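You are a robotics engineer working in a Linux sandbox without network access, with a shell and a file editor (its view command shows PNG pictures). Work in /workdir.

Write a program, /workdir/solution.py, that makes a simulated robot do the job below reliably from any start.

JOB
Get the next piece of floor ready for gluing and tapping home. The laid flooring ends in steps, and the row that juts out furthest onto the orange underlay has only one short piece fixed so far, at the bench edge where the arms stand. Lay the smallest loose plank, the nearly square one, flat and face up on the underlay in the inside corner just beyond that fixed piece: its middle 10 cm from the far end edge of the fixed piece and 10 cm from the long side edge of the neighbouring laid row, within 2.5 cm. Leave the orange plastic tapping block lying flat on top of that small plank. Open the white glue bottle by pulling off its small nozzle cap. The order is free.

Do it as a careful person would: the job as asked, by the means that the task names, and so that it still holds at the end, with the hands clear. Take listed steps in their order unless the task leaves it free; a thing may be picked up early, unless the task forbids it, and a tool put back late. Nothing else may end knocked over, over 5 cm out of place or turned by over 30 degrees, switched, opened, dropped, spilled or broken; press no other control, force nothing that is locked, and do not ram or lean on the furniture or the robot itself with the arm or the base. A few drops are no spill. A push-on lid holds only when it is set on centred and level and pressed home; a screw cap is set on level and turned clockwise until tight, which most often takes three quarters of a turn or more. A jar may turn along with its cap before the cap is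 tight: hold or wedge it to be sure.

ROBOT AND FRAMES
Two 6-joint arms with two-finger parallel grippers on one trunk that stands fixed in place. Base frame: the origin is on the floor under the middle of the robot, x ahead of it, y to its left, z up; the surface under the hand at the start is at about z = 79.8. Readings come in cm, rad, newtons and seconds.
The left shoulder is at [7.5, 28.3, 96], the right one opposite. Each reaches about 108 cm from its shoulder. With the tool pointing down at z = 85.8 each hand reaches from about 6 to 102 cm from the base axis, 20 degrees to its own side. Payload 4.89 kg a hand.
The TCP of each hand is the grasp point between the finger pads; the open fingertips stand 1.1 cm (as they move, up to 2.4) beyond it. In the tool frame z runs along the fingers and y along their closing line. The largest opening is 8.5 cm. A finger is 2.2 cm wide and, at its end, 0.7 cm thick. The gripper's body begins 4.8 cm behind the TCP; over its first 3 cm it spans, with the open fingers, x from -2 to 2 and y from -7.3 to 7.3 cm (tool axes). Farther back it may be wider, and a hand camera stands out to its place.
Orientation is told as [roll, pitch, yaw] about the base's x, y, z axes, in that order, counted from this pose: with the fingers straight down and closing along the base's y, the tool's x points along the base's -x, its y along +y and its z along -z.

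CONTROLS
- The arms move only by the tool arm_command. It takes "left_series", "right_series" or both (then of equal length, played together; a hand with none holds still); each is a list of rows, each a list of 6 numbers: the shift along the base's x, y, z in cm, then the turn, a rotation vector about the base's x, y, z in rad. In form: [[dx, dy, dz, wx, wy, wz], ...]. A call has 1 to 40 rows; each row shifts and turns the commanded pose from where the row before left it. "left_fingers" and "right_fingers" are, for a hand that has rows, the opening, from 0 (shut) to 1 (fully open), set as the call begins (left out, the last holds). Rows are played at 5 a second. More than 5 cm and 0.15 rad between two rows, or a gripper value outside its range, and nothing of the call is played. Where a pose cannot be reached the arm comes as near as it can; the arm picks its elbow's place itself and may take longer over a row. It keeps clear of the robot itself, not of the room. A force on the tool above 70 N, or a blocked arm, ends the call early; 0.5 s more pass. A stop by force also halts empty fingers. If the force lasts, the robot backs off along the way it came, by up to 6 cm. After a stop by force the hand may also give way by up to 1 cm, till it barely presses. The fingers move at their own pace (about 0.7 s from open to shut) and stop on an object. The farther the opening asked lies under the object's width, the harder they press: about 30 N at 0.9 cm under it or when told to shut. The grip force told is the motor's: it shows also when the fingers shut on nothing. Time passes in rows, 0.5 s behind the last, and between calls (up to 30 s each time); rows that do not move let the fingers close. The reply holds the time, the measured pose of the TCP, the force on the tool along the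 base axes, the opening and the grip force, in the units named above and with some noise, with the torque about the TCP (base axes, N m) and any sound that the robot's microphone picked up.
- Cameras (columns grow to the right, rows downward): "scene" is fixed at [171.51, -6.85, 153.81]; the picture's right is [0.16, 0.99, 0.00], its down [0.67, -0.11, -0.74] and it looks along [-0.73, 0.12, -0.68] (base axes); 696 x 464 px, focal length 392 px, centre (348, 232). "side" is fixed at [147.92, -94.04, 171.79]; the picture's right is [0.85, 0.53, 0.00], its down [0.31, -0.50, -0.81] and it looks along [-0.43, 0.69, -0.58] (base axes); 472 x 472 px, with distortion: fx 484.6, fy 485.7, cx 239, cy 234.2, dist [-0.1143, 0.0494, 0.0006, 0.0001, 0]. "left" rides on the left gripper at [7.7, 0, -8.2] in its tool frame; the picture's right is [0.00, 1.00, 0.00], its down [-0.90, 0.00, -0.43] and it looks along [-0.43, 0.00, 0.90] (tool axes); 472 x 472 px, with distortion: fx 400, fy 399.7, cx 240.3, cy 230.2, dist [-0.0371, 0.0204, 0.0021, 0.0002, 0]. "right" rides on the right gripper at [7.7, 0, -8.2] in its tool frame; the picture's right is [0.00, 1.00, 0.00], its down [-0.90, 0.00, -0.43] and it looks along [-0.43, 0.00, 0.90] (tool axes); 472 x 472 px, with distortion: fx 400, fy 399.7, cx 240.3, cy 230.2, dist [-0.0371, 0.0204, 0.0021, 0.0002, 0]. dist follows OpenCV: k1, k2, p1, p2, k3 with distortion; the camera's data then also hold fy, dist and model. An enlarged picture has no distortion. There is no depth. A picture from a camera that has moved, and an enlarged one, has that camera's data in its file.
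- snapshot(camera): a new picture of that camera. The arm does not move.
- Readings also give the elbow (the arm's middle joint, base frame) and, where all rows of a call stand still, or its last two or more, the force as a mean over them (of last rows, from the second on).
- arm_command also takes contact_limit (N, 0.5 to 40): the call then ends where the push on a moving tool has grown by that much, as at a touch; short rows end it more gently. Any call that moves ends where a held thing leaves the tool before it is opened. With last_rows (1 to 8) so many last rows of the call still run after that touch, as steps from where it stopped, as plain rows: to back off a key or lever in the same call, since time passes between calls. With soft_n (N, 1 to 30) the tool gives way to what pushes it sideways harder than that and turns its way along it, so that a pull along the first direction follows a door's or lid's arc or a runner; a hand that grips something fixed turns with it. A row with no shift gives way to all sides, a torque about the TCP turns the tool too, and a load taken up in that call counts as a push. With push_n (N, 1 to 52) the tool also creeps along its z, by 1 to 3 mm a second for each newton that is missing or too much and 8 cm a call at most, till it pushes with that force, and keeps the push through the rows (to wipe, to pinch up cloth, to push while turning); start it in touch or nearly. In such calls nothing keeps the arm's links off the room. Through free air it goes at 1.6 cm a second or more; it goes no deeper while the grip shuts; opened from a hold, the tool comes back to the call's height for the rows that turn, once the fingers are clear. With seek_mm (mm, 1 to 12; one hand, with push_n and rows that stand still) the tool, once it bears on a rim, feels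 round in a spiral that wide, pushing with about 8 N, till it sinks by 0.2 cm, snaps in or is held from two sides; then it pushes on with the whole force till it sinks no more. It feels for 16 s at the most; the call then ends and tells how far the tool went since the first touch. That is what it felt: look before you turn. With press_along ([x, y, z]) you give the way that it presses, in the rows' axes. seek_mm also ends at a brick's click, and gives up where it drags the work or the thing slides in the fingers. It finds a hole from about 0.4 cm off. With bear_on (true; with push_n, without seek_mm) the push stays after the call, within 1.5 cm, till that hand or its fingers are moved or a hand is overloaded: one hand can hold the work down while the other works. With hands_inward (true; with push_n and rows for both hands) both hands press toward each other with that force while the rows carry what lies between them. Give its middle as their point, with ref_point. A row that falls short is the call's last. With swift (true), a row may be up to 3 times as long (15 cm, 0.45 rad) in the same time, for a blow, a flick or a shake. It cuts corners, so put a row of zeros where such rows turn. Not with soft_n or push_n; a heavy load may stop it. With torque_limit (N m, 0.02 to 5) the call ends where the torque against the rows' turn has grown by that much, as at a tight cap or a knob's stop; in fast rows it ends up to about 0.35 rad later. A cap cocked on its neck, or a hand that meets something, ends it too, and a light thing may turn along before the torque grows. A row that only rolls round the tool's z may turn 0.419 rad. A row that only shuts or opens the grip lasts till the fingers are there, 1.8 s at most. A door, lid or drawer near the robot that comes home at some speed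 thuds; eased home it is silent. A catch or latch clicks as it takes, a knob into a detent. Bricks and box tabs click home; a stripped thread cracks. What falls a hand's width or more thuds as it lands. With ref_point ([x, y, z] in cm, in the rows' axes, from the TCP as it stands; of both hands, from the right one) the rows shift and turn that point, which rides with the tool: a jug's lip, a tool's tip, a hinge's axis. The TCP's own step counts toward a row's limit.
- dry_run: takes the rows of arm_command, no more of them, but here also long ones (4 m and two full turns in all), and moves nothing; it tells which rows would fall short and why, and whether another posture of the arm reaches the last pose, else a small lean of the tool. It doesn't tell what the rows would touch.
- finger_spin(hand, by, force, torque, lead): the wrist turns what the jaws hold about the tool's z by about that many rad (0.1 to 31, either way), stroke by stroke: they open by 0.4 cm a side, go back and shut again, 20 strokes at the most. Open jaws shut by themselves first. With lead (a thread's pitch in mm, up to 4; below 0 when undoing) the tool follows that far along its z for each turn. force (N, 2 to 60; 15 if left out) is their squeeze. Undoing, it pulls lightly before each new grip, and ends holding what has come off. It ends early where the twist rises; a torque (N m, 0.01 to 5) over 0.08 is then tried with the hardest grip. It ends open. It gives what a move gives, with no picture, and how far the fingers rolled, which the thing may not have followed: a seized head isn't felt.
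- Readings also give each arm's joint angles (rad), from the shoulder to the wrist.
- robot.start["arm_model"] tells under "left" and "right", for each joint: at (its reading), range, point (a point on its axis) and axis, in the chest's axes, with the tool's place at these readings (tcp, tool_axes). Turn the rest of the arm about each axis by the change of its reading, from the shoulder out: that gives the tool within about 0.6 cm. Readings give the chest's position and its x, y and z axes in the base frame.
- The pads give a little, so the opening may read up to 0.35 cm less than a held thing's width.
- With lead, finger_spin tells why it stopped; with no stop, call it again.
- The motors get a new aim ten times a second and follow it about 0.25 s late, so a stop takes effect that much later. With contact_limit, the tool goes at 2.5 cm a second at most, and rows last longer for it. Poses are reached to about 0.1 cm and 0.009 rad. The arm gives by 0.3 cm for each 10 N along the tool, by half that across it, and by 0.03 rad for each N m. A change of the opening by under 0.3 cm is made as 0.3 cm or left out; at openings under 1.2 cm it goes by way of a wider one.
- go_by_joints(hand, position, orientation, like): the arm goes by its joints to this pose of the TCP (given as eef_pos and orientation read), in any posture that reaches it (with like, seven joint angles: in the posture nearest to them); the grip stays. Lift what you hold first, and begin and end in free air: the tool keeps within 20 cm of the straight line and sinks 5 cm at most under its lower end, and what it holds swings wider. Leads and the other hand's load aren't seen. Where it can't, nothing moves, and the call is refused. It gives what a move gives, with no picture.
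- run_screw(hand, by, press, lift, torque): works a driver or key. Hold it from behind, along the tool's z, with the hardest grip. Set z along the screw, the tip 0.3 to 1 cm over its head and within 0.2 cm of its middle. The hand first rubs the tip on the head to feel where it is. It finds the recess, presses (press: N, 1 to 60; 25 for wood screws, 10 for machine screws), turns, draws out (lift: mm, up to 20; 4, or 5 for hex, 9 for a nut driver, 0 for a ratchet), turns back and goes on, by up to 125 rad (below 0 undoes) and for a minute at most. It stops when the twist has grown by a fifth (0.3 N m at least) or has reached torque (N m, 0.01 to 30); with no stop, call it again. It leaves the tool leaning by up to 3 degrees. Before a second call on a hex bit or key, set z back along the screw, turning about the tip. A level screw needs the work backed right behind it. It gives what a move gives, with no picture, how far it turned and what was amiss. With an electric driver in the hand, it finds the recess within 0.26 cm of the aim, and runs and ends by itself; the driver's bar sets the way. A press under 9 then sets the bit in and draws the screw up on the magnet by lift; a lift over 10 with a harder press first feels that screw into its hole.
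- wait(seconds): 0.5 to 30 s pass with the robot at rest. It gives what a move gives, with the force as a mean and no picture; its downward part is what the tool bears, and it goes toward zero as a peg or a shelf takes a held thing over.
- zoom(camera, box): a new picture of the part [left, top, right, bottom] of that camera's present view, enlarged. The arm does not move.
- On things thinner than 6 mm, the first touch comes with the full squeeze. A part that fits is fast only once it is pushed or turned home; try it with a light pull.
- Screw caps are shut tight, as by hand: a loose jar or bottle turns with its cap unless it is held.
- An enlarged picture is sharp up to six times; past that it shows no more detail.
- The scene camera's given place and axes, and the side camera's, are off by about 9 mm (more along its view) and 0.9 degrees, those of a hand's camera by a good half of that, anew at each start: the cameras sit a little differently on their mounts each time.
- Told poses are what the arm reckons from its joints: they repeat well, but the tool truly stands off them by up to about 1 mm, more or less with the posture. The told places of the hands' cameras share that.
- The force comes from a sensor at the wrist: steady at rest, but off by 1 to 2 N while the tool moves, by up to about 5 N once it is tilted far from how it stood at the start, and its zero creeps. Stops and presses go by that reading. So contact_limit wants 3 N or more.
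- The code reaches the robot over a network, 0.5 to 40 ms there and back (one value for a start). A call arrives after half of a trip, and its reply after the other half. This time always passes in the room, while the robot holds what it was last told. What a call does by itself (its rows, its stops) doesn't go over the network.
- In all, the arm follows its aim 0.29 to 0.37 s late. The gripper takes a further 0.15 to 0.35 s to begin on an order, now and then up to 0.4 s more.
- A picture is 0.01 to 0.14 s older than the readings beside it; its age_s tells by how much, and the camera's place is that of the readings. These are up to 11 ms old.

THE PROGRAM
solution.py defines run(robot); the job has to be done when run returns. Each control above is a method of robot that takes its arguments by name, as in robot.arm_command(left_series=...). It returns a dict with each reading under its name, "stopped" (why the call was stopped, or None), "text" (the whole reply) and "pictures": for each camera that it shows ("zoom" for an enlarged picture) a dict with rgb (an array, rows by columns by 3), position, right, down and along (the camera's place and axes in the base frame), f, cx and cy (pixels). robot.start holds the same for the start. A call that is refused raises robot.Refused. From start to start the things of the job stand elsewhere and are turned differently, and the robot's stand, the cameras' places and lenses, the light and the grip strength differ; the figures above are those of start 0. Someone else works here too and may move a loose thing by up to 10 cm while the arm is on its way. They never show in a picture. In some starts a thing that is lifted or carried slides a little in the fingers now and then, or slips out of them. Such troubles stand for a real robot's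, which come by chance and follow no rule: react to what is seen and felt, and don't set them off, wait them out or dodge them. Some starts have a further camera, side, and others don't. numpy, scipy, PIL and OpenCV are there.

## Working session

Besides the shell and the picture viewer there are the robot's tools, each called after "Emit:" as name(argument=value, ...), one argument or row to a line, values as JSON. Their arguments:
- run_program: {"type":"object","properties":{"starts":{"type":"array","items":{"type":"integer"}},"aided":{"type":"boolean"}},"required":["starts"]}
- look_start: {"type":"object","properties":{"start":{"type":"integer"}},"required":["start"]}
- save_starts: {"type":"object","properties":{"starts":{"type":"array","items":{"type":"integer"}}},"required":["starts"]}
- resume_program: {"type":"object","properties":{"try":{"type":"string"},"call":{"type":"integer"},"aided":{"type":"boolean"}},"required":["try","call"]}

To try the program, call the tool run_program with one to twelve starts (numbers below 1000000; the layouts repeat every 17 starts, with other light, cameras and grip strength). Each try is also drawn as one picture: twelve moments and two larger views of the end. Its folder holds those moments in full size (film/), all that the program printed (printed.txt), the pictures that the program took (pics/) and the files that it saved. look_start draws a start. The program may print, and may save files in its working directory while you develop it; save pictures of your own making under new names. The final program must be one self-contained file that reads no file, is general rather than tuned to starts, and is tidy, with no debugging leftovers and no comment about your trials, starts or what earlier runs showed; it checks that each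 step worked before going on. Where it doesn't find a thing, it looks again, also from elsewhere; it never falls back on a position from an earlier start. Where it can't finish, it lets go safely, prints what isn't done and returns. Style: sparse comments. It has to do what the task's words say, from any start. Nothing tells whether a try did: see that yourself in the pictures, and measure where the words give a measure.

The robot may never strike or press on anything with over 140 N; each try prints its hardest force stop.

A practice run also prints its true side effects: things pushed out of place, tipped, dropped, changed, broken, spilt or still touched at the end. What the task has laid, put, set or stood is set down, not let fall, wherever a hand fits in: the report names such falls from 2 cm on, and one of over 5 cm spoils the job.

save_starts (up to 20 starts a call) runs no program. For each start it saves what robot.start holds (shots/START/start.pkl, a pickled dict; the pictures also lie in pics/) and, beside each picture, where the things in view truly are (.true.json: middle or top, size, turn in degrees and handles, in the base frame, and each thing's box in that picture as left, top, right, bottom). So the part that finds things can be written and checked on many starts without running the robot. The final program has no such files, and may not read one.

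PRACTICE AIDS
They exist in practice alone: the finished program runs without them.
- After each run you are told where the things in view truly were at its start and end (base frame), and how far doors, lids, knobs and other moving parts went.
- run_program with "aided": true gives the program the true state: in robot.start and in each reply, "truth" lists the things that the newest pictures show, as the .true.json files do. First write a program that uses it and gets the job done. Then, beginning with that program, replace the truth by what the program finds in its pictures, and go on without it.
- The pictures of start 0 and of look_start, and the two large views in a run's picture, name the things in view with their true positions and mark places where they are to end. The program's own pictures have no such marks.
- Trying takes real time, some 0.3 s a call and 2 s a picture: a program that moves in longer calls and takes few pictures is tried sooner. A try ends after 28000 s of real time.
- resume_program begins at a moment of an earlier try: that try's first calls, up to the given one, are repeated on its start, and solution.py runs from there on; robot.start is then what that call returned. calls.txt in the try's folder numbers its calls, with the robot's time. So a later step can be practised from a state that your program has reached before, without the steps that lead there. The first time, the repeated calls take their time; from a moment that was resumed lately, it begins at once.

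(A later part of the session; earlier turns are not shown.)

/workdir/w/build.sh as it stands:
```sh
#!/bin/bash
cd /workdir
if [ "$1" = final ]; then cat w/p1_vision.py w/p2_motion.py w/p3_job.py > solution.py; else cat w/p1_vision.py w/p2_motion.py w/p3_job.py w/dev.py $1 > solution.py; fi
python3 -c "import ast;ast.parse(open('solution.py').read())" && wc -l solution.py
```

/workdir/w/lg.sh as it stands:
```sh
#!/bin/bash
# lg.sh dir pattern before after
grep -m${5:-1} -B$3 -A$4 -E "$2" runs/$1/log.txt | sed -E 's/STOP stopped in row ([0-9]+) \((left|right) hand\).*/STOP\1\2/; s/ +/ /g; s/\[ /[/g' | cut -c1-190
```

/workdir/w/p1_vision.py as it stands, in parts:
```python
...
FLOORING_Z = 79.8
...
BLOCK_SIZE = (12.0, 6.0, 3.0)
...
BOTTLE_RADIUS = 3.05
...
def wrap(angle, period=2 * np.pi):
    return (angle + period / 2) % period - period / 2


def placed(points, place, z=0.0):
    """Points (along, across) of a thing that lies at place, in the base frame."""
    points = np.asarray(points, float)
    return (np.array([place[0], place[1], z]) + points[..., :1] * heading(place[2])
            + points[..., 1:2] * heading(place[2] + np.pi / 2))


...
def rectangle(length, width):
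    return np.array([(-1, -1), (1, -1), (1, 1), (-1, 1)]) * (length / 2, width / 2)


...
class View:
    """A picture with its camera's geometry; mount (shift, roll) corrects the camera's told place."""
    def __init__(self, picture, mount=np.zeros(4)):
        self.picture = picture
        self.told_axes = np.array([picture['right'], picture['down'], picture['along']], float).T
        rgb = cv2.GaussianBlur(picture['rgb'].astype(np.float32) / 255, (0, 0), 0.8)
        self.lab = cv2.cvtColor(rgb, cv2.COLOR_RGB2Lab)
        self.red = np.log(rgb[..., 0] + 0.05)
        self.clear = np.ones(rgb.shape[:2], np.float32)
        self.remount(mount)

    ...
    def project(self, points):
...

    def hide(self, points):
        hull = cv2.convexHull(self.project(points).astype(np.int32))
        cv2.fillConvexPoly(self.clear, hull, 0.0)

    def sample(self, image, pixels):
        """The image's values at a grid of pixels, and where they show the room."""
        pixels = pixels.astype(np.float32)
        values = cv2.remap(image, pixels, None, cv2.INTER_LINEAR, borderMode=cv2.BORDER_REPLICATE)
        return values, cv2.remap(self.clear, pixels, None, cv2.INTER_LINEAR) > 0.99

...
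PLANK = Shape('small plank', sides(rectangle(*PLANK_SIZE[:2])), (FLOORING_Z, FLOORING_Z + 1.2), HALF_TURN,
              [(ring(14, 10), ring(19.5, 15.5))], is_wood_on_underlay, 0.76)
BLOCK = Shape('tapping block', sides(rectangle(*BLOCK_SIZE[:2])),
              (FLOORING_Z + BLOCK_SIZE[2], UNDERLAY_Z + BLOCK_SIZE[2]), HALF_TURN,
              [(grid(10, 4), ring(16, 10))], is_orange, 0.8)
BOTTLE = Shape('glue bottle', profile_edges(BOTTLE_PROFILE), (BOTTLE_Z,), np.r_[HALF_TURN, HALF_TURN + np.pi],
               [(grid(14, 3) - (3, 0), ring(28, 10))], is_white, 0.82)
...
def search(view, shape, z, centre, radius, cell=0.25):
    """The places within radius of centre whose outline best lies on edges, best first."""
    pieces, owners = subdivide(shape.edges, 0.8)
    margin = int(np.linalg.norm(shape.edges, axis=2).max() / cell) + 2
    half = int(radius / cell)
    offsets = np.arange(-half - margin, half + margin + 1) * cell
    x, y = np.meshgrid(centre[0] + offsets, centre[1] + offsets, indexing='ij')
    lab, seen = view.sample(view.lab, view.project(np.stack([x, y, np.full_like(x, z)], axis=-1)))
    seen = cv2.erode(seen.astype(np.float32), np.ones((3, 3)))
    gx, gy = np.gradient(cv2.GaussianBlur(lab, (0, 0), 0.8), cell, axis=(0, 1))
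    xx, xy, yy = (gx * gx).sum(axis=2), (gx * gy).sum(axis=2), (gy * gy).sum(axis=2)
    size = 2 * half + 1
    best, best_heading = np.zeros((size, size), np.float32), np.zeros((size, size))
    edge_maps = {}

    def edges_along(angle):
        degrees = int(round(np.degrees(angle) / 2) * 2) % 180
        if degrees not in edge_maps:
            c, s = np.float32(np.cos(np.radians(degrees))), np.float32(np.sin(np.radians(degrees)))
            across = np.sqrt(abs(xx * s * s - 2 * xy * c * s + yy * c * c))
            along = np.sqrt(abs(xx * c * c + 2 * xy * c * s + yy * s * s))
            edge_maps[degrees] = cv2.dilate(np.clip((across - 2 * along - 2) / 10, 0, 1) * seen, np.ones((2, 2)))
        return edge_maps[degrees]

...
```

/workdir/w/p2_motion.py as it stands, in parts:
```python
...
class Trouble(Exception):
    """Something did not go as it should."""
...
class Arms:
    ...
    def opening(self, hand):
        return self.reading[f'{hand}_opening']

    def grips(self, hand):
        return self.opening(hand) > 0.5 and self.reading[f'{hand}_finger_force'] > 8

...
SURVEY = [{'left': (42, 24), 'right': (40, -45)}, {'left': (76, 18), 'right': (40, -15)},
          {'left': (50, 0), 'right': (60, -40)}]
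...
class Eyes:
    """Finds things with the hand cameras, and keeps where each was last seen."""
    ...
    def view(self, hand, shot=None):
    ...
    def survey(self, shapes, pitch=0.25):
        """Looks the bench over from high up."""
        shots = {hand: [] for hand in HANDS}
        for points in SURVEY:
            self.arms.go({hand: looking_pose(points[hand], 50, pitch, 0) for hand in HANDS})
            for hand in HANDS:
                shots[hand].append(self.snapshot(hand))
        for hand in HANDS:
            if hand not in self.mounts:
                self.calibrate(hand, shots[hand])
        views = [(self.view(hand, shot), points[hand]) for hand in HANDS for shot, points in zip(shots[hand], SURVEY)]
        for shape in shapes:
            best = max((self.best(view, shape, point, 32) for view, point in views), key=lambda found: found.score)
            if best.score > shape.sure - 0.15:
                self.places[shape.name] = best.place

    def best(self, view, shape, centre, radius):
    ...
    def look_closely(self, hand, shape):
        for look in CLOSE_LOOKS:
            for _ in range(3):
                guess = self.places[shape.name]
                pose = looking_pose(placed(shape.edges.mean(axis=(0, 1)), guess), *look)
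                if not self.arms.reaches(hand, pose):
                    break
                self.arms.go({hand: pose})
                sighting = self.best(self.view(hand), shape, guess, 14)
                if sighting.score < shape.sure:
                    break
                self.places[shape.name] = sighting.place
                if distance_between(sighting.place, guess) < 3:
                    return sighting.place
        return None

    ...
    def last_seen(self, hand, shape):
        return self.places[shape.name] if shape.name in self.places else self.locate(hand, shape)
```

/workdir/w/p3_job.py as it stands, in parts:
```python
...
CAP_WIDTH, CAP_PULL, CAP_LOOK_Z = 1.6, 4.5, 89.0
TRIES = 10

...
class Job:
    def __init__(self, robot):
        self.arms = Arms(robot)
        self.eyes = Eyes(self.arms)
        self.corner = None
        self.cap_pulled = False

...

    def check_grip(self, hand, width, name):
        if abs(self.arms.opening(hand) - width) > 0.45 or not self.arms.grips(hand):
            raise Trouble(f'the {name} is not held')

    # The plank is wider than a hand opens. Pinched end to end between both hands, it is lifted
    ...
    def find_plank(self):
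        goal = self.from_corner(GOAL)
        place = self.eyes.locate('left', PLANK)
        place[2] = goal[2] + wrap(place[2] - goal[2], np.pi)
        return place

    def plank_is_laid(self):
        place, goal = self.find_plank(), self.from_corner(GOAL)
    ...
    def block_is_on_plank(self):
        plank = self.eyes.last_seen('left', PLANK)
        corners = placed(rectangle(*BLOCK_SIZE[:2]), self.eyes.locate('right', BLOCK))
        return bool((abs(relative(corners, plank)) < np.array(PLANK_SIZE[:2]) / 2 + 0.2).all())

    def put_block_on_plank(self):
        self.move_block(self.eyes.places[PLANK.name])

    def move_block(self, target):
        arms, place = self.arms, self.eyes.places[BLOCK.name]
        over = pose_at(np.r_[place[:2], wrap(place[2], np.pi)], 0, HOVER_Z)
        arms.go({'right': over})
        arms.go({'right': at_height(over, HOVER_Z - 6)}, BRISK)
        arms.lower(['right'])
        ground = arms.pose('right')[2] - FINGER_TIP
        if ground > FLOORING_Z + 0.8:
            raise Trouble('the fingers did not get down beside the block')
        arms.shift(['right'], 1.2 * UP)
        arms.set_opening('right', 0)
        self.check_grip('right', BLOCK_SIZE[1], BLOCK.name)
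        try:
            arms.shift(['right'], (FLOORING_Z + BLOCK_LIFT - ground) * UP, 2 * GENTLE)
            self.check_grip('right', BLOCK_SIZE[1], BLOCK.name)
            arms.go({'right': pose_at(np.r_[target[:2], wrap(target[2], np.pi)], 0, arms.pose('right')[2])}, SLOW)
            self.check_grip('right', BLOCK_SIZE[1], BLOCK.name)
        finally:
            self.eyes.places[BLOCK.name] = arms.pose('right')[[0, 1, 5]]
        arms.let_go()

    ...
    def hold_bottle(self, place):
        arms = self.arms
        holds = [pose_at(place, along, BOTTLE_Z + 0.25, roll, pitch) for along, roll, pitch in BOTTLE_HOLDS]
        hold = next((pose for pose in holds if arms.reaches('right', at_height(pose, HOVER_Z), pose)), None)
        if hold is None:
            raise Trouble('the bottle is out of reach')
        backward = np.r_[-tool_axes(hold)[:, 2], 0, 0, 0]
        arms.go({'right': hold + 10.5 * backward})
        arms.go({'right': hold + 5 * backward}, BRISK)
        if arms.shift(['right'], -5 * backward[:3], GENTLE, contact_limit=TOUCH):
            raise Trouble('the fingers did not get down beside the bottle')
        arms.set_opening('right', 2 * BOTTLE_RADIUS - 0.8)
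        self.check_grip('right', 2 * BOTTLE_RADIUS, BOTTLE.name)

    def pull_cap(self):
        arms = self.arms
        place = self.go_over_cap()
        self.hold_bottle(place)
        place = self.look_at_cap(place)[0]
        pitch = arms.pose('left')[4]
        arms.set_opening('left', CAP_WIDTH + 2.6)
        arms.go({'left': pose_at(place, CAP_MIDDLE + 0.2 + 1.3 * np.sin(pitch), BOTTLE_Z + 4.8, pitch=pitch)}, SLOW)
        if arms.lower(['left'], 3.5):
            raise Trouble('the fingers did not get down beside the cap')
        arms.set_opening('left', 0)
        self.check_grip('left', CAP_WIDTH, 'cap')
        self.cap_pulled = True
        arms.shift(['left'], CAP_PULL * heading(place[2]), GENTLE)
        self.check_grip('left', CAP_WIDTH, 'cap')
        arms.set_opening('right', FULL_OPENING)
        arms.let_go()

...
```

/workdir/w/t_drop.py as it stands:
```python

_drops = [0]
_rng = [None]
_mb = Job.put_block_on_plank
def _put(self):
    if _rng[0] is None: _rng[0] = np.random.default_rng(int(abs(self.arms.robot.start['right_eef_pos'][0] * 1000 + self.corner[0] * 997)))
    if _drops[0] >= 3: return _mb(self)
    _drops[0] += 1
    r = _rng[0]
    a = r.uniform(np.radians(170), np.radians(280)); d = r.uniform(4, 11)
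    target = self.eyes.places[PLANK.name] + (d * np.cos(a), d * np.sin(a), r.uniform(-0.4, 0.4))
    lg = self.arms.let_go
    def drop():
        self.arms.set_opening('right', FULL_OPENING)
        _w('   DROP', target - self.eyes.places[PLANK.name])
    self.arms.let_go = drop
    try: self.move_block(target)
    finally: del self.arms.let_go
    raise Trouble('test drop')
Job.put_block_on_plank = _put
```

Emit:
run_program(
  starts=[46,47,48,49,50,51],
  aided=true,
)

```text
start 46: the program ran to its end; ended at 892 s after 704 calls; force stops 0; side effects: none; picture: runs/015_start46/film.png
truly, at the start (base frame, cm): short plank middle [30.3, 11.2, 79.0], turned 180.0 degrees; next row top [89.8, -6.0, 78.3], turned -90.0 degrees; tapping block middle [52.7, -45.7, 81.3], turned -151.0 degrees; floor glue bottle middle [70.0, 12.8, 81.3], turned -73.0 degrees; full plank middle [65.5, 34.2, 82.0], turned -82.0 degrees; full plank middle [65.1, 33.3, 80.5], turned -83.0 degrees; full plank middle [64.7, 32.4, 79.0], turned -84.0 degrees; nozzle cap middle [80.7, 16.1, 81.3], turned -73.0 degrees
truly, at the end (base frame, cm): short plank middle [53.9, -5.4, 79.0], turned 179.0 degrees; next row top [89.8, -6.0, 78.3], turned -90.0 degrees; tapping block middle [50.5, -7.2, 81.3], turned -1.0 degrees; floor glue bottle middle [70.1, 12.7, 81.3], turned -73.0 degrees; full plank middle [65.5, 34.2, 82.0], turned -82.0 degrees; full plank middle [65.1, 33.3, 80.5], turned -83.0 degrees; full plank middle [64.7, 32.4, 79.0], turned -84.0 degrees
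Trying to leave the block on the plank: test drop.
Trying to lay the small plank in the corner: the small plank is not to be found.
Trying to lay the small plank in the corner: the small plank is not to be found.
Trying to lay the small plank in the corner: the small plank is not to be found.
Trying to lay the small plank in the corner: the small plank is not to be found.
Trying to lay the small plank in the corner: the small plank is not to be found.
Trying to lay the small plank in the corner: the small plank is not to be found.
Trying to lay the small plank in the corner: the small plank is not to be found.
Trying to lay the small plank in the corner: the small plank is not to be found.
Trying to lay the small plank in the corner: the small plank is not to be found.
Trying to lay the small plank in the corner: the small plank is not to be found.
Trying to leave the block on the plank: test drop.
Trying to leave the block on the plank: test drop.
Not done: lay the small plank in the corner.

start 47: the program ran to its end; ended at 962 s after 769 calls; force stops 0; side effects: none; picture: runs/015_start47/film.png
truly, at the start (base frame, cm): short plank middle [30.3, 16.2, 79.0], turned 180.0 degrees; next row top [89.8, -1.0, 78.3], turned -90.0 degrees; tapping block middle [31.2, -15.3, 81.3], turned 35.0 degrees; floor glue bottle middle [70.0, 17.8, 81.3], turned -73.0 degrees; full plank middle [65.5, 39.2, 82.0], turned -82.0 degrees; full plank middle [65.1, 38.3, 80.5], turned -83.0 degrees; full plank middle [64.7, 37.4, 79.0], turned -84.0 degrees; cut plank middle [96.0, -7.2, 80.0], turned -102.0 degrees; nozzle cap middle [80.7, 21.1, 81.3], turned -73.0 degrees; claw hammer middle [100.9, 6.2, 79.7], turned 155.0 degrees
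truly, at the end (base frame, cm): short plank middle [54.1, 1.0, 79.0], turned 177.0 degrees; next row top [89.8, -1.0, 78.3], turned -90.0 degrees; tapping block middle [50.6, -8.0, 80.6], turned 90.0 degrees; floor glue bottle middle [70.1, 17.7, 81.3], turned -73.0 degrees; full plank middle [65.5, 39.2, 82.0], turned -82.0 degrees; full plank middle [65.1, 38.3, 80.5], turned -83.0 degrees; full plank middle [64.7, 37.4, 79.0], turned -84.0 degrees
Trying to leave the block on the plank: test drop.
Trying to leave the block on the plank: test drop.
Trying to lay the small plank in the corner: the small plank is not to be found.
Trying to lay the small plank in the corner: the small plank is not to be found.
Trying to lay the small plank in the corner: the small plank is not to be found.
Trying to lay the small plank in the corner: the small plank is not to be found.
Trying to lay the small plank in the corner: the small plank is not to be found.
Trying to lay the small plank in the corner: the small plank is not to be found.
Trying to lay the small plank in the corner: the small plank is not to be found.
Trying to lay the small plank in the corner: the small plank is not to be found.
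Trying to lay the small plank in the corner: the small plank is not to be found.
Trying to lay the small plank in the corner: the small plank is not to be found.
Trying to leave the block on the plank: test drop.
Trying to leave the block on the plank: the tapping block is not held.
Trying to leave the block on the plank: the tapping block is not held.
Trying to leave the block on the plank: the tapping block is not held.
Trying to leave the block on the plank: the tapping block is not held.
Trying to leave the block on the plank: the tapping block is not held.
Trying to leave the block on the plank: the tapping block is not held.
Trying to leave the block on the plank: the tapping block is not held.
Not done: lay the small plank in the corner; leave the block on the plank.

start 48: the program ran to its end; ended at 900 s after 712 calls; force stops 0; side effects: none; picture: runs/015_start48/film.png
truly, at the start (base frame, cm): short plank middle [30.3, 11.2, 79.0], turned 180.0 degrees; next row top [89.8, -6.0, 78.3], turned -90.0 degrees; tapping block middle [27.5, -21.0, 81.3], turned 134.0 degrees; floor glue bottle middle [70.0, 12.8, 81.3], turned -73.0 degrees; full plank middle [65.5, 34.2, 82.0], turned -82.0 degrees; full plank middle [65.1, 33.3, 80.5], turned -83.0 degrees; full plank middle [64.7, 32.4, 79.0], turned -84.0 degrees; nozzle cap middle [80.7, 16.1, 81.3], turned -73.0 degrees
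truly, at the end (base frame, cm): short plank middle [54.1, -5.3, 79.0], turned 179.0 degrees; next row top [89.8, -6.0, 78.3], turned -90.0 degrees; tapping block middle [49.5, -7.2, 81.3], turned 180.0 degrees; floor glue bottle middle [70.1, 12.7, 81.3], turned -73.0 degrees; full plank middle [65.5, 34.2, 82.0], turned -82.0 degrees; full plank middle [65.1, 33.3, 80.5], turned -83.0 degrees; full plank middle [64.7, 32.4, 79.0], turned -84.0 degrees
Trying to leave the block on the plank: the tapping block is not held.
Trying to leave the block on the plank: test drop.
Trying to lay the small plank in the corner: the small plank is not to be found.
Trying to lay the small plank in the corner: the small plank is not to be found.
Trying to lay the small plank in the corner: the small plank is not to be found.
Trying to lay the small plank in the corner: the small plank is not to be found.
Trying to lay the small plank in the corner: the small plank is not to be found.
Trying to lay the small plank in the corner: the small plank is not to be found.
Trying to lay the small plank in the corner: the small plank is not to be found.
Trying to lay the small plank in the corner: the small plank is not to be found.
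Trying to lay the small plank in the corner: the small plank is not to be found.
Trying to lay the small plank in the corner: the small plank is not to be found.
Trying to leave the block on the plank: test drop.
Not done: lay the small plank in the corner.

start 49: the program ran to its end; ended at 916 s after 715 calls; force stops 0; side effects: none; picture: runs/015_start49/film.png
truly, at the start (base frame, cm): short plank middle [30.3, 11.2, 79.0], turned 180.0 degrees; next row top [89.8, -6.0, 78.3], turned -90.0 degrees; tapping block middle [28.3, -10.7, 81.3], turned 125.0 degrees; floor glue bottle middle [70.0, 12.8, 81.3], turned -73.0 degrees; full plank middle [65.5, 34.2, 82.0], turned -82.0 degrees; full plank middle [65.1, 33.3, 80.5], turned -83.0 degrees; full plank middle [64.7, 32.4, 79.0], turned -84.0 degrees; nozzle cap middle [80.7, 16.1, 81.3], turned -73.0 degrees
truly, at the end (base frame, cm): short plank middle [54.1, -4.9, 79.0], turned 179.0 degrees; next row top [89.8, -6.0, 78.3], turned -90.0 degrees; tapping block middle [52.4, -5.1, 81.3], turned 88.0 degrees; floor glue bottle middle [70.0, 12.8, 81.3], turned -73.0 degrees; full plank middle [65.5, 34.2, 82.0], turned -82.0 degrees; full plank middle [65.1, 33.3, 80.5], turned -83.0 degrees; full plank middle [64.7, 32.4, 79.0], turned -84.0 degrees
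Trying to leave the block on the plank: test drop.
Trying to leave the block on the plank: test drop.
Trying to leave the block on the plank: test drop.
Trying to lay the small plank in the corner: the small plank is not to be found.
Trying to lay the small plank in the corner: the small plank is not to be found.
Trying to lay the small plank in the corner: the small plank is not to be found.
Trying to lay the small plank in the corner: the small plank is not to be found.
Trying to lay the small plank in the corner: the small plank is not to be found.
Trying to lay the small plank in the corner: the small plank is not to be found.
Trying to lay the small plank in the corner: the small plank is not to be found.
Trying to lay the small plank in the corner: the small plank is not to be found.
Trying to lay the small plank in the corner: the small plank is not to be found.
Trying to lay the small plank in the corner: the small plank is not to be found.
Not done: lay the small plank in the corner.

start 50: the program ran to its end; ended at 458 s after 286 calls; force stops 0; side effects: none; picture: runs/015_start50/film.png
truly, at the start (base frame, cm): short plank middle [35.3, 11.2, 79.0], turned 180.0 degrees; next row top [94.8, -6.0, 78.3], turned -90.0 degrees; tapping block middle [46.5, -41.3, 81.3], turned 172.0 degrees; floor glue bottle middle [75.0, 12.8, 81.3], turned -73.0 degrees; full plank middle [70.5, 34.2, 82.0], turned -82.0 degrees; full plank middle [70.1, 33.3, 80.5], turned -83.0 degrees; full plank middle [69.7, 32.4, 79.0], turned -84.0 degrees
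truly, at the end (base frame, cm): short plank middle [59.7, -5.0, 79.0], turned 180.0 degrees; next row top [94.8, -6.0, 78.3], turned -90.0 degrees; tapping block middle [59.7, -5.7, 81.3], turned 90.0 degrees; floor glue bottle middle [75.0, 13.0, 81.3], turned -73.0 degrees; full plank middle [70.5, 34.2, 82.0], turned -82.0 degrees; full plank middle [70.1, 33.3, 80.5], turned -83.0 degrees; full plank middle [69.7, 32.4, 79.0], turned -84.0 degrees
Trying to leave the block on the plank: test drop.
Trying to leave the block on the plank: test drop.
Trying to lay the small plank in the corner: the small plank is not to be found.
Trying to leave the block on the plank: test drop.
Done.

start 51: the program ran to its end; ended at 327 s after 173 calls; force stops 0; side effects: none; picture: runs/015_start51/film.png
truly, at the start (base frame, cm): short plank middle [35.3, 21.2, 79.0], turned 180.0 degrees; next row top [94.8, 4.0, 78.3], turned -90.0 degrees; tapping block middle [42.6, -5.3, 81.3], turned -137.0 degrees; floor glue bottle middle [75.0, 22.8, 81.3], turned -73.0 degrees; full plank middle [70.5, 44.2, 82.0], turned -82.0 degrees; full plank middle [70.1, 43.3, 80.5], turned -83.0 degrees; full plank middle [69.7, 42.4, 79.0], turned -84.0 degrees; nozzle cap middle [85.7, 26.1, 81.3], turned -73.0 degrees
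truly, at the end (base frame, cm): short plank middle [59.0, 4.6, 79.0], turned 179.0 degrees; next row top [94.8, 4.0, 78.3], turned -90.0 degrees; tapping block middle [58.6, 4.6, 81.3], turned -89.0 degrees; floor glue bottle middle [75.1, 22.8, 81.3], turned -73.0 degrees; full plank middle [70.5, 44.2, 82.0], turned -82.0 degrees; full plank middle [70.1, 43.3, 80.5], turned -83.0 degrees; full plank middle [69.7, 42.4, 79.0], turned -84.0 degrees
Trying to leave the block on the plank: test drop.
Trying to leave the block on the plank: test drop.
Trying to leave the block on the plank: test drop.
Done.
```

```bash
cd /workdir; for k in 46 49; do w/lg.sh 015_start$k "DROP" 0 60 $([ $k = 49 ] && echo 3 || echo 1) | grep -vE "^[0-9]+ t |snapshot" | tail -32; echo; done; ls runs/015_start46/pics | head -40 | tr '\n' ' '
```

```text
 DROP [-5.37 -6.07 0.33]
 > move_block 
 > best small plank [53.64 -5.52 -0.02] 0.73
 > best small plank [53.67 -5.55 -0.02] 0.73
 > best small plank [53.41 -5.8 0.02] 0.72
 > best small plank [53.7 -5.46 -0.02] 0.74
 > best small plank [63.57 16.06 -1.52] 0.73
 > best small plank [53.78 -5.53 -0.03] 0.72
 > best small plank [52.6 -5.8 -0.01] 0.73
 > best small plank [53.59 -5.53 -0.02] 0.72
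 > best small plank [53.65 -5.56 -0.02] 0.73
 > best small plank [53.37 -5.79 0.02] 0.73
 > best small plank [53.68 -5.49 -0.02] 0.74
 > best small plank [63.49 15.9 -1.45] 0.7
 > best small plank [50.37 -7.3 -1.59] 0.72
 > best small plank [53.58 -5.58 -0.02] 0.71
 > best small plank [53.2 -5.87 -0.03] 0.69

 TRUTH tapping block [51.3 -13.1 80.9 90. 13. ]
 TRUTH tapping block [51.3 -13.1 84.1 90. 13. ]
 TRUTH tapping block [53.2 -14.7 84.1 77. 12. ]
 TRUTH tapping block [53.6 -13.3 81. 85. 12. ]
 DROP [-0.33 -9.32 -0.2 ]
 > move_block 
 > best small plank [53.6 -5.03 -0.01] 0.9
 > locate left small plank [53.6 -5.03 -0.01]
 > plank_is_laid True
 > best tapping block [53.68 -12.96 -0.08] 0.94
 > locate right tapping block [53.68 -12.96 -0.08]
 > block_is_on_plank False
 TRUTH tapping block [53.6 -13. 80.9 87. 12. ]
 TRUTH tapping block [53.6 -13. 84.2 87. 12. ]
 TRUTH tapping block [49.5 -7.2 84.2 84. 12. ]
 TRUTH tapping block [49.4 -7. 81.3 80. 0. ]
 DROP [-4.11 -2.22 -0.12]
 > move_block 
 > best small plank [53.68 -4.93 -0.02] 0.72
 > best small plank [53.75 -4.87 -0.02] 0.74
 > best small plank [53.57 -5.32 -0.03] 0.71
 > best small plank [53.72 -4.9 -0.02] 0.74
 > best small plank [53.74 -4.8 -0.03] 0.74
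 > best small plank [53.69 -4.9 -0.02] 0.71
 > best small plank [53.76 -4.88 -0.02] 0.74
 > best small plank [53.57 -5.33 -0.03] 0.7
 > best small plank [53.74 -4.89 -0.02] 0.75
 > best small plank [52.4 -4.73 -0.02] 0.83
 > best small plank [53.54 -5.01 -0.02] 0.8
 > best small plank [53.7 -4.93 -0.02] 0.71
 > best small plank [53.74 -4.86 -0.02] 0.73
 > best small plank [53.51 -5.32 -0.03] 0.73

000_left.json 000_left.png 000_right.json 000_right.png 000_scene.json 000_scene.png 000_side.json 000_side.png 002_left.json 002_left.png 003_right.json 003_right.png 006_left.json 006_left.png 007_right.json 007_right.png 009_left.json 009_left.png 010_right.json 010_right.png 015_left.json 015_left.png 019_left.json 019_left.png 054_left.json 054_left.png 067_left.json 067_left.png 072_right.json 072_right.png 089_left.json 089_left.png 092_left.json 092_left.png 095_left.json 095_left.png 099_left.json 099_left.png 101_left.json 101_left.png 
```

```bash
cd /workdir; cat w/tile.py; for k in 46 47 48 49 50 51; do echo == $k; grep -A12 -E "DROP" runs/015_start$k/log.txt | grep -E "DROP|TRUTH" | cut -c1-100; done
```

```text
import sys, cv2, numpy as np
out=sys.argv[1]; n=int(sys.argv[2]); sz=int(sys.argv[3])
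ims=[]
for f in sys.argv[4:]:
    im=cv2.imread(f); s=sz/max(im.shape[:2])
    im=cv2.resize(im,None,fx=s,fy=s,interpolation=cv2.INTER_CUBIC if s>1 else cv2.INTER_AREA)
    cv2.putText(im,f[-34:],(4,14),0,0.45,(0,255,0),1)
    ims.append(im)
H=max(i.shape[0] for i in ims); W=max(i.shape[1] for i in ims)
ims=[cv2.copyMakeBorder(i,0,H-i.shape[0],0,W-i.shape[1],0) for i in ims]
while len(ims)%n: ims.append(ims[0]*0)
cv2.imwrite(out,np.vstack([np.hstack(ims[i:i+n]) for i in range(0,len(ims),n)]))
== 46
   DROP [-5.37 -6.07  0.33]
   DROP [-2.29 -4.02 -0.21]
   DROP [-3.96 -1.54  0.35]
== 47
   DROP [-4.62 -0.37  0.35]
   DROP [-4.86 -2.79 -0.04]
   DROP [-1.92 -6.69  0.12]
== 48
   DROP [-0.99 -5.13  0.08]
   DROP [-4.26 -0.6   0.08]
== 49
   DROP [-2.63 -7.94  0.18]
   DROP [-0.33 -9.32 -0.2 ]
   DROP [-4.11 -2.22 -0.12]
== 50
   DROP [-2.86 -7.13  0.13]
   DROP [-7.25  0.74  0.27]
   DROP [ 0.85 -5.32  0.19]
== 51
   DROP [-6.82  0.06 -0.18]
   DROP [-9.43 -4.76  0.11]
   DROP [-2.57 -4.09  0.29]
```

```bash
cd /workdir; for k in 46 47 48 49; do echo == $k; grep -E "DROP|TRUTH (tapping|short)" runs/015_start$k/log.txt | grep -B2 -A1 DROP | cut -c1-100|tr '\n' ';' | sed -E 's/ +/ /g; s/TRUTH //g; s/tapping //g'; echo; grep -m1 -B2 -E "best small plank.* 0\.[67][0-9]?$" <(sed -n '/DROP/,$p' runs/015_start$k/log.txt) | grep snapshot; done; grep -n "not held\|not_held" runs/015_start47/log.txt | head; tail -n 150 runs/015_start47/log.txt | grep -E "TRUTH|best|fingers" | head -20 | cut -c1-200
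```

```text
== 46
 block [ 48.2 -11.7 84.5 -73. 0. ]; block [ 47.7 -10.1 81.3 -76. 0. ]; DROP [-5.37 -6.07 0.33]; block [ 47.7 -10.1 84.5 -76. 0. ]; block [ 48.1 -11.4 84.5 -14. 1. ]; block [ 48.3 -11.4 81.3 -14. 0. ]; DROP [-2.29 -4.02 -0.21]; block [ 48.2 -11.4 84.5 -14. 0. ]; block [ 46.4 -8.9 84.5 -161. 0. ]; block [ 47.7 -8.5 81.3 -174. 0. ]; DROP [-3.96 -1.54 0.35]; block [ 47.5 -8.6 84.5 -175. 0. ];
70 snapshot {'camera': 'left'}
== 47
 block [ 48.9 -0.8 84.2 108. 0. ]; block [ 49. -1.2 81.3 108. 0. ]; DROP [-4.62 -0.37 0.35]; block [ 49. -1.1 84.6 108. 0. ]; block [48.7 -3.3 84.5 87. 0. ]; block [48.6 -4.6 81.3 80. 0. ]; DROP [-4.86 -2.79 -0.04]; block [48.6 -4.5 84.6 80. 0. ];--; short plank [ 54.1 0.9 79. 177. 0. ]; block [50.5 -8. 80.6 89. 22. ]; DROP [-1.92 -6.69 0.12];
70 snapshot {'camera': 'left'}
== 48
 block [ 58.5 -10.2 82.6 94. 1. ]; block [ 58.4 -10.2 81.3 94. 0. ]; DROP [-0.99 -5.13 0.08]; block [ 58.4 -10. 84.6 94. 1. ]; block [45.1 -8. 83.9 4. 1. ]; block [46.8 -8.1 81.3 4. 0. ]; DROP [-4.26 -0.6 0.08]; block [46.9 -8.2 84.5 4. 0. ];
87 snapshot {'camera': 'left'}
== 49
 block [ 51.1 -13.2 84.6 101. 0. ]; block [ 51.3 -13.4 81. 91. 13. ]; DROP [-2.63 -7.94 0.18]; short plank [ 54.1 -5.1 79. 180. 0. ];--; block [ 53.2 -14.7 84.1 77. 12. ]; block [ 53.6 -13.3 81. 85. 12. ]; DROP [-0.33 -9.32 -0.2 ]; block [ 53.6 -13. 80.9 87. 12. ];--; block [49.5 -7.2 84.2 84. 12. ]; block [49.4 -7. 81.3 80. 0. ]; DROP [-4.11 -2.22 -0.12]; block [49.4 -6.9 84.5 80. 0. ];
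105 snapshot {'camera': 'left'}
752:  > move_block TROUBLE the tapping block is not held
753:  > put_block_on_plank TROUBLE the tapping block is not held
767:  > move_block TROUBLE the tapping block is not held
768:  > put_block_on_plank TROUBLE the tapping block is not held
782:  > move_block TROUBLE the tapping block is not held
783:  > put_block_on_plank TROUBLE the tapping block is not held
797:  > move_block TROUBLE the tapping block is not held
798:  > put_block_on_plank TROUBLE the tapping block is not held
812:  > move_block TROUBLE the tapping block is not held
813:  > put_block_on_plank TROUBLE the tapping block is not held
665 t 793.2 {'right_fingers': 0.0} R [50.86 -7.95 82.04] [-0.   -0.01 -0.01] F[ 1.4 -0.6 -0.5] Tz0.01 o6.6/19.9 
667 t 796.1 {'right_fingers': 1.0} R [50.86 -7.93 82.03] [-0.   -0.01 -0.01] F[ 0.8 -0.5 -0.7] Tz0.01 o8.51/0.0 
  > best tapping block [50.1  -7.92 -0.01] 0.83
676 t 810.3 {'right_fingers': 0.0} R [50.07 -7.9  82.05] [ 0.    0.   -0.01] F[ 1.7 -0.4 -0.9] Tz0.02 o6.6/20.2 
678 t 813.3 {'right_fingers': 1.0} R [50.07 -7.9  82.05] [ 0.    0.   -0.01] F[ 0.8 -1.  -0.8] Tz0.01 o8.51/0.0 
  > best tapping block [49.81 -7.92 -0.  ] 0.85
687 t 827.6 {'right_fingers': 0.0} R [49.78 -7.94 82.02] [ 0.    0.   -0.01] F[ 1.  -0.6  0. ] Tz0.05 o6.64/19.7 
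689 t 830.5 {'right_fingers': 1.0} R [49.79 -7.92 82.01] [ 0.01  0.   -0.01] F[ 0.9 -1.1 -0.1] Tz0.02 o8.51/0.1 
  > best tapping block [49.81 -7.91 -0.  ] 0.86
698 t 844.9 {'right_fingers': 0.0} R [49.77 -7.96 81.99] [-0.01 -0.   -0.01] F[-0.2 -0.3  0. ] Tz0.03 o6.64/19.6 
700 t 847.8 {'right_fingers': 1.0} R [49.78 -7.95 81.99] [-0.01 -0.   -0.01] F[-0.7 -1.   0.1] Tz0.02 o8.51/0.1 
  > best tapping block [50.8  -7.96 -0.  ] 0.87
709 t 862.3 {'right_fingers': 0.0} R [50.84 -7.96 82.07] [ 0.   -0.   -0.01] F[ 0.9 -0.4  0.1] Tz0.01 o6.6/19.8 
711 t 865.2 {'right_fingers': 1.0} R [50.85 -7.95 82.07] [ 0.   -0.   -0.01] F[ 0.7 -0.6 -0.2] Tz0.01 o8.51/0.1 
  > best tapping block [50.84 -7.97  0.  ] 0.88
720 t 879.5 {'right_fingers': 0.0} R [50.83 -7.98 82.04] [-0.  0.  0.] F[ 0.6 -0.1 -0.3] Tz0.03 o6.6/19.7 
722 t 882.4 {'right_fingers': 1.0} R [50.83 -7.97 82.04] [ 0. -0.  0.] F[ 0.3 -0.2 -0.4] Tz0.02 o8.51/0.1 
  > best tapping block [50.86 -7.99 -0.  ] 0.88
731 t 896.7 {'right_fingers': 0.0} R [50.82 -7.97 82.03] [-0. -0.  0.] F[ 0.  -0.2 -1. ] Tz0.03 o6.6/19.5 
733 t 899.6 {'right_fingers': 1.0} R [50.82 -7.97 82.03] [-0. -0.  0.] F[-0.1 -0.6 -0.8] Tz0.02 o8.51/0.1 
```

```bash
cd /workdir; python3 w/tile.py w/t.png 3 400 runs/015_start46/pics/089_left.png runs/015_start46/pics/092_left.png runs/015_start46/pics/095_left.png $(ls runs/015_start47/pics/*_right.png | tail -2) $(ls runs/015_start47/film/* | tail -1)
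```

```text
(no output)
```

View /workdir/w/t.png

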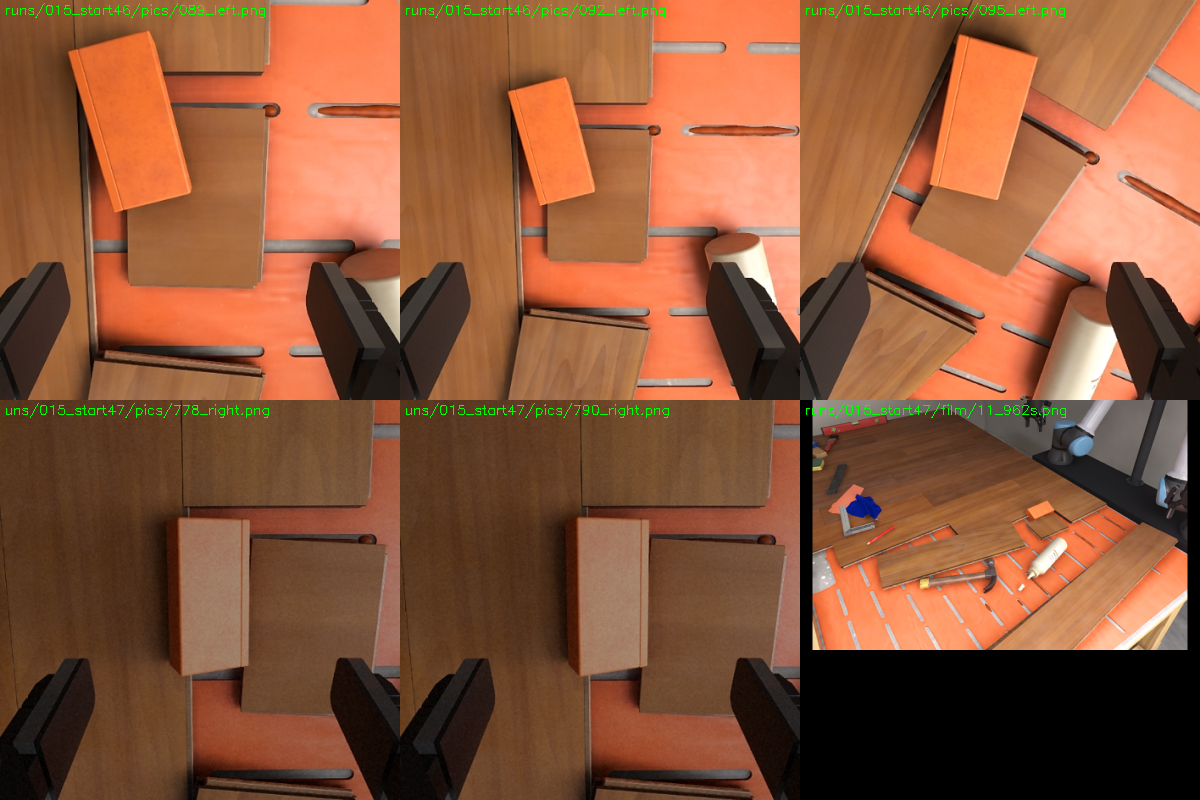

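```bash
cd /workdir; cp -r w w_bak014 2>/dev/null; python3 - <<'E'
def sub(p, *pairs):
    s=open(p).read()
    for a,b in pairs:
        assert s.count(a)==1,(p,a,s.count(a))
        s=s.replace(a,b)
    open(p,'w').write(s)
sub('w/p1_vision.py',
("""        self.clear = np.ones(rgb.shape[:2], np.float32)
""","""        self.clear, self.credit = np.ones_like(self.red), np.zeros_like(self.red)
"""),
("""    def hide(self, points):
        hull = cv2.convexHull(self.project(points).astype(np.int32))
        cv2.fillConvexPoly(self.clear, hull, 0.0)
""","""    def hide(self, points, credit=0.0):
        \"\"\"Masks what lies behind the points' hull; an outline that runs there scores credit.\"\"\"
        hull = cv2.convexHull(self.project(points).astype(np.int32))
        cv2.fillConvexPoly(self.clear, hull, 0.0)
        cv2.fillConvexPoly(self.credit, hull, credit)
"""),
("""    lab, seen = view.sample(view.lab, view.project(np.stack([x, y, np.full_like(x, z)], axis=-1)))
""","""    pixels = view.project(np.stack([x, y, np.full_like(x, z)], axis=-1))
    (lab, seen), credit = view.sample(view.lab, pixels), view.sample(view.credit, pixels)[0]
"""),
("""            edge_maps[degrees] = cv2.dilate(np.clip((across - 2 * along - 2) / 10, 0, 1) * seen, np.ones((2, 2)))
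""","""            clearness = np.clip((across - 2 * along - 2) / 10, 0, 1) * seen
            edge_maps[degrees] = cv2.dilate(np.maximum(clearness, credit), np.ones((2, 2)))
"""))
sub('w/p2_motion.py',
("""        views = [(self.view(hand, shot), points[hand]) for hand in HANDS for shot, points in zip(shots[hand], SURVEY)]
        for shape in shapes:
            best = max((self.best(view, shape, point, 32) for view, point in views), key=lambda found: found.score)
            if best.score > shape.sure - 0.15:
                self.places[shape.name] = best.place
""","""        by_view = [self.sightings(self.view(hand, shot), shapes, points[hand], 32)
                   for hand in HANDS for shot, points in zip(shots[hand], SURVEY)]
        for shape, sightings in zip(shapes, zip(*by_view)):
            best = max(sightings, key=lambda sighting: sighting.score)
            if best.score > shape.sure - 0.15:
                self.places[shape.name] = best.place

    def sightings(self, view, shapes, centre, radius):
        \"\"\"One for each shape. The block is sought first, as it may lie over the others' edges.\"\"\"
        block = self.best(view, BLOCK, centre, radius)
        if block.score > BLOCK.sure:
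            corners = rectangle(BLOCK_SIZE[0] + 1, BLOCK_SIZE[1] + 1)
            view.hide(np.concatenate([placed(corners, block.place, z) for z in (FLOORING_Z, BLOCK.heights[0])]), 0.7)
        return [block if shape is BLOCK else self.best(view, shape, centre, radius) for shape in shapes]
"""),
("""                sighting = self.best(self.view(hand), shape, guess, 14)
""","""                sighting, = self.sightings(self.view(hand), [shape], guess, 14)
"""))
sub('w/p3_job.py',
("""        self.corner = None
""","""        self.corner = self.plank = None
"""),
("""    def check_grip(self, hand, width, name):
        if abs(self.arms.opening(hand) - width) > 0.45 or not self.arms.grips(hand):
            raise Trouble(f'the {name} is not held')
""","""    def check_grip(self, hand, name):
        least, most = GRIP_WIDTHS[name]
        if not (least < self.arms.opening(hand) < most and self.arms.grips(hand)):
            raise Trouble(f'the {name} is not held')
"""),
("""        place[2] = goal[2] + wrap(place[2] - goal[2], np.pi)
        return place
""","""        place[2] = goal[2] + wrap(place[2] - goal[2], np.pi)
        self.plank = place
        return place
"""),
("""        plank = self.eyes.last_seen('left', PLANK)
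""","""        plank = self.find_plank() if self.plank is None else self.plank
"""),
("self.move_block(self.eyes.places[PLANK.name])","self.move_block(self.plank)"),
("self.check_grip('right', 2 * BOTTLE_RADIUS, BOTTLE.name)","self.check_grip('right', BOTTLE.name)"),
("TRIES = 10","""# The openings at which a thing counts as held; a block that lies tilted is wider.
GRIP_WIDTHS = {BLOCK.name: (5.5, 7.0), BOTTLE.name: (5.6, 6.6), 'cap': (1.1, 2.1)}
TRIES = 10"""))
s=open('w/p3_job.py').read()
s=s.replace("BLOCK_SIZE[1], BLOCK.name)","BLOCK.name)").replace("CAP_WIDTH, 'cap')","'cap')")
open('w/p3_job.py','w').write(s)
E
grep -n "check_grip" w/p3_job.py; w/build.sh final; cat runs/015_start46/pics/089_left.json | head -c 600; echo; grep mount runs/015_start46/log.txt
cat > w/occ.py <<'E'
import sys, json, glob, re, numpy as np
from PIL import Image
sys.path.insert(0,'/workdir')
import solution as S
np.set_printoptions(precision=2, suppress=True)
def load(f):
    p=json.load(open(f[:-4]+'.json')); p['rgb']=np.array(Image.open(f).convert('RGB')); return p
def mounts(d):
    m=[np.array([float(x) for x in re.search(r'\[(.*?)\]',l).group(1).split()]) for l in open(d+'/log.txt') if '> mount' in l]
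    return dict(zip(('left','right'),m))
if __name__=='__main__':
    d=sys.argv[1]; c=np.array([float(sys.argv[2]),float(sys.argv[3])]); M=mounts(d)
    fs=[f for f in sorted(glob.glob(d+'/pics/*_left.png')) if int(sys.argv[4])<=int(f.split('/')[-1][:3])<=int(sys.argv[5])]
    for f in fs:
        e=S.Eyes(None); v=S.View(load(f),M['left'])
        old=e.best(v,S.PLANK,c,14)
        b,n=e.sightings(v,[S.BLOCK,S.PLANK],c,14)
        print(f[-12:],'old',old.place,round(old.score,2),'block',b.place,round(b.score,2),'new',n.place,round(n.score,2))
E
python3 w/occ.py runs/015_start46 53.9 -5.4 85 100; python3 w/occ.py runs/015_start47 53.9 -0.4 85 130;  python3 w/occ.py runs/015_start48 53.9 -5.4 85 130; python3 w/occ.py runs/015_start49 53.9 -5.4 125 160
```

```text
60:    def check_grip(self, hand, name):
181:        self.check_grip('right', BLOCK.name)
184:            self.check_grip('right', BLOCK.name)
186:            self.check_grip('right', BLOCK.name)
225:        self.check_grip('right', BOTTLE.name)
238:        self.check_grip('left', 'cap')
241:        self.check_grip('left', 'cap')
880 solution.py
{"position": [49.7, -5.39, 107.38], "right": [0.002, 1.0, -0.0037], "down": [0.9903, -0.0014, 0.139], "along": [0.139, -0.004, -0.9903], "f": 400.0, "cx": 240.3, "cy": 230.2, "fy": 399.7, "dist": [-0.0371, 0.0204, 0.0021, 0.0002, 0], "model": "radial", "age_s": 0.129}
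  > mount (array([ 0.58, -0.22, -0.31,  0.  ]), np.float64(0.9629629629629629))
  > mount (array([ 0.26,  0.09, -0.71, -0.01]), np.float64(0.9722222222222222))Traceback (most recent call last):
  File "/workdir/w/occ.py", line 12, in <module>
    d=sys.argv[1]; c=np.array([float(sys.argv[2]),float(sys.argv[3])]); M=mounts(d)
                                                                          ~~~~~~^^^
  File "/workdir/w/occ.py", line 9, in mounts
    m=[np.array([float(x) for x in re.search(r'\[(.*?)\]',l).group(1).split()]) for l in open(d+'/log.txt') if '> mount' in l]
                 ~~~~~^^^
ValueError: could not convert string to float: '0.58,'
Traceback (most recent call last):
  File "/workdir/w/occ.py", line 12, in <module>
    d=sys.argv[1]; c=np.array([float(sys.argv[2]),float(sys.argv[3])]); M=mounts(d)
                                                                          ~~~~~~^^^
  File "/workdir/w/occ.py", line 9, in mounts
    m=[np.array([float(x) for x in re.search(r'\[(.*?)\]',l).group(1).split()]) for l in open(d+'/log.txt') if '> mount' in l]
                 ~~~~~^^^
ValueError: could not convert string to float: '0.87,'
Traceback (most recent call last):
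  File "/workdir/w/occ.py", line 12, in <module>
    d=sys.argv[1]; c=np.array([float(sys.argv[2]),float(sys.argv[3])]); M=mounts(d)
                                                                          ~~~~~~^^^
  File "/workdir/w/occ.py", line 9, in mounts
    m=[np.array([float(x) for x in re.search(r'\[(.*?)\]',l).group(1).split()]) for l in open(d+'/log.txt') if '> mount' in l]
                 ~~~~~^^^
ValueError: could not convert string to float: '0.15,'
Traceback (most recent call last):
  File "/workdir/w/occ.py", line 12, in <module>
    d=sys.argv[1]; c=np.array([float(sys.argv[2]),float(sys.argv[3])]); M=mounts(d)
                                                                          ~~~~~~^^^
  File "/workdir/w/occ.py", line 9, in mounts
    m=[np.array([float(x) for x in re.search(r'\[(.*?)\]',l).group(1).split()]) for l in open(d+'/log.txt') if '> mount' in l]
                 ~~~~~^^^
ValueError: could not convert string to float: '0.02,'
```

```bash
cd /workdir; sed -i "s/group(1).split()/group(1).split(',')/" w/occ.py; python3 w/occ.py runs/015_start46 53.9 -5.4 85 100; python3 w/occ.py runs/015_start47 53.9 -0.4 85 130;  python3 w/occ.py runs/015_start48 53.9 -5.4 85 130; python3 w/occ.py runs/015_start49 53.9 -5.4 125 160
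```

```text
089_left.png old [53.64 -5.52 -0.02] 0.72 block [ 47.7  -10.08   0.25] 1.0 new [53.64 -5.52 -0.02] 0.9
092_left.png old [53.68 -5.55 -0.02] 0.73 block [ 47.7  -10.13   0.24] 1.0 new [53.69 -5.54 -0.02] 0.9
095_left.png old [53.41 -5.82  0.02] 0.72 block [ 47.76 -10.24   0.25] 1.0 new [53.6  -5.69 -0.02] 0.83
099_left.png old [53.71 -5.47 -0.02] 0.73 block [ 47.72 -10.07   0.25] 1.0 new [53.71 -5.47 -0.02] 0.9
088_left.png old [53.65 -0.56 -0.02] 0.79 block [49.05 -1.23  0.31] 1.0 new [53.65 -0.56 -0.02] 0.91
109_left.png old [53.67 -0.56 -0.02] 0.68 block [48.65 -4.57 -0.18] 1.0 new [53.66 -0.56 -0.02] 0.89
112_left.png old [53.72 -0.58 -0.02] 0.69 block [48.66 -4.63 -0.18] 1.0 new [53.73 -0.58 -0.02] 0.9
115_left.png old [53.39 -0.76  0.02] 0.66 block [48.55 -4.62 -0.18] 1.0 new [53.52 -0.68 -0.02] 0.86
119_left.png old [53.77 -0.59 -0.02] 0.7 block [48.67 -4.59 -0.17] 1.0 new [53.77 -0.59 -0.02] 0.9
121_left.png old [52.77  8.33 -0.01] 0.45 block [51.46  4.37  0.28] 0.54 new [52.77  8.33 -0.01] 0.45
125_left.png old [54.09 -0.31 -0.03] 0.56 block [63.64  9.43  0.26] 0.58 new [54.09 -0.31 -0.03] 0.56
128_left.png old [53.18 -0.63 -0.01] 0.67 block [48.75 -4.82 -0.18] 1.0 new [53.78 -0.57 -0.02] 0.89
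089_left.png old [53.85 -5.82 -0.02] 0.86 block [49.67 -5.27  1.54] 0.58 new [53.85 -5.82 -0.02] 0.86
110_left.png old [53.82 -5.82 -0.02] 0.67 block [ 58.4  -10.15   0.06] 1.0 new [53.84 -5.42 -0.03] 0.91
113_left.png old [53.76 -5.68 -0.01] 0.72 block [ 58.43 -10.23   0.06] 1.0 new [53.76 -5.68 -0.01] 0.92
116_left.png old [53.38 -6.29 -0.02] 0.69 block [ 58.54 -10.21   0.06] 1.0 new [53.39 -6.27 -0.02] 0.9
119_left.png old [53.81 -5.42 -0.03] 0.71 block [ 58.3  -10.16   0.06] 1.0 new [53.8  -5.42 -0.03] 0.91
122_left.png old [67.61  7.29 -0.03] 0.46 block [51.25  7.42 -0.16] 0.49 new [67.61  7.29 -0.03] 0.46
125_left.png old [63.14  0.13 -1.59] 0.61 block [63.7   4.53  0.26] 0.58 new [63.14  0.13 -1.59] 0.61
128_left.png old [53.38 -5.41 -0.02] 0.7 block [ 58.49 -10.14   0.05] 1.0 new [53.37 -5.42 -0.02] 0.91
132_left.png old [53.68 -4.93 -0.01] 0.74 block [49.4  -6.88 -0.16] 0.98 new [53.69 -4.94 -0.01] 0.85
135_left.png old [53.77 -4.88 -0.02] 0.72 block [49.41 -6.87 -0.16] 0.99 new [53.78 -4.88 -0.01] 0.85
138_left.png old [53.58 -5.31 -0.03] 0.73 block [49.4  -6.83 -0.16] 0.97 new [53.58 -5.31 -0.03] 0.84
142_left.png old [53.73 -4.9  -0.02] 0.74 block [49.36 -6.88 -0.16] 1.0 new [53.73 -4.9  -0.01] 0.88
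144_left.png old [51.39  3.15  1.45] 0.5 block [49.32 -0.64 -0.16] 0.66 new [51.39  3.15  1.45] 0.5
147_left.png old [63.33  7.86 -1.61] 0.48 block [63.94  5.06  0.13] 0.53 new [63.33  7.86 -1.61] 0.48
150_left.png old [53.75 -4.79 -0.03] 0.76 block [49.36 -6.79 -0.16] 1.0 new [53.76 -4.8  -0.02] 0.86
156_left.png old [53.69 -4.9  -0.02] 0.74 block [49.4  -6.85 -0.16] 0.99 new [53.7  -4.9  -0.01] 0.85
159_left.png old [53.77 -4.88 -0.02] 0.73 block [49.41 -6.88 -0.16] 1.0 new [53.78 -4.89 -0.02] 0.84
```

```bash
cd /workdir; sed -i 's/a = r.uniform(np.radians(170), np.radians(280)); d = r.uniform(4, 11)/a = r.uniform(np.radians(200), np.radians(285)); d = r.uniform(5, 10.5)/' w/t_drop.py; w/build.sh w/t_drop.py
cat > w/sum.py <<'E'
import sys,re,glob,numpy as np
for d in sorted(glob.glob('/workdir/runs/%s_start*'%sys.argv[1]),key=lambda s:int(s.split('start')[-1])):
    L=open(d+'/log.txt').read().split('\n')
    out=[]
    for i,l in enumerate(L):
        if 'DROP' in l:
            j=next(k for k in range(i,len(L)) if 'locate right tapping' in L[k] or k==len(L)-1)
            t=[x for x in L[:j] if 'TRUTH tapping' in x][-1]
            out.append(re.sub(r' +',' ',t[t.index('['):]))
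    print(d.split('/')[-1],*out)
E
```

```text
963 solution.py
```

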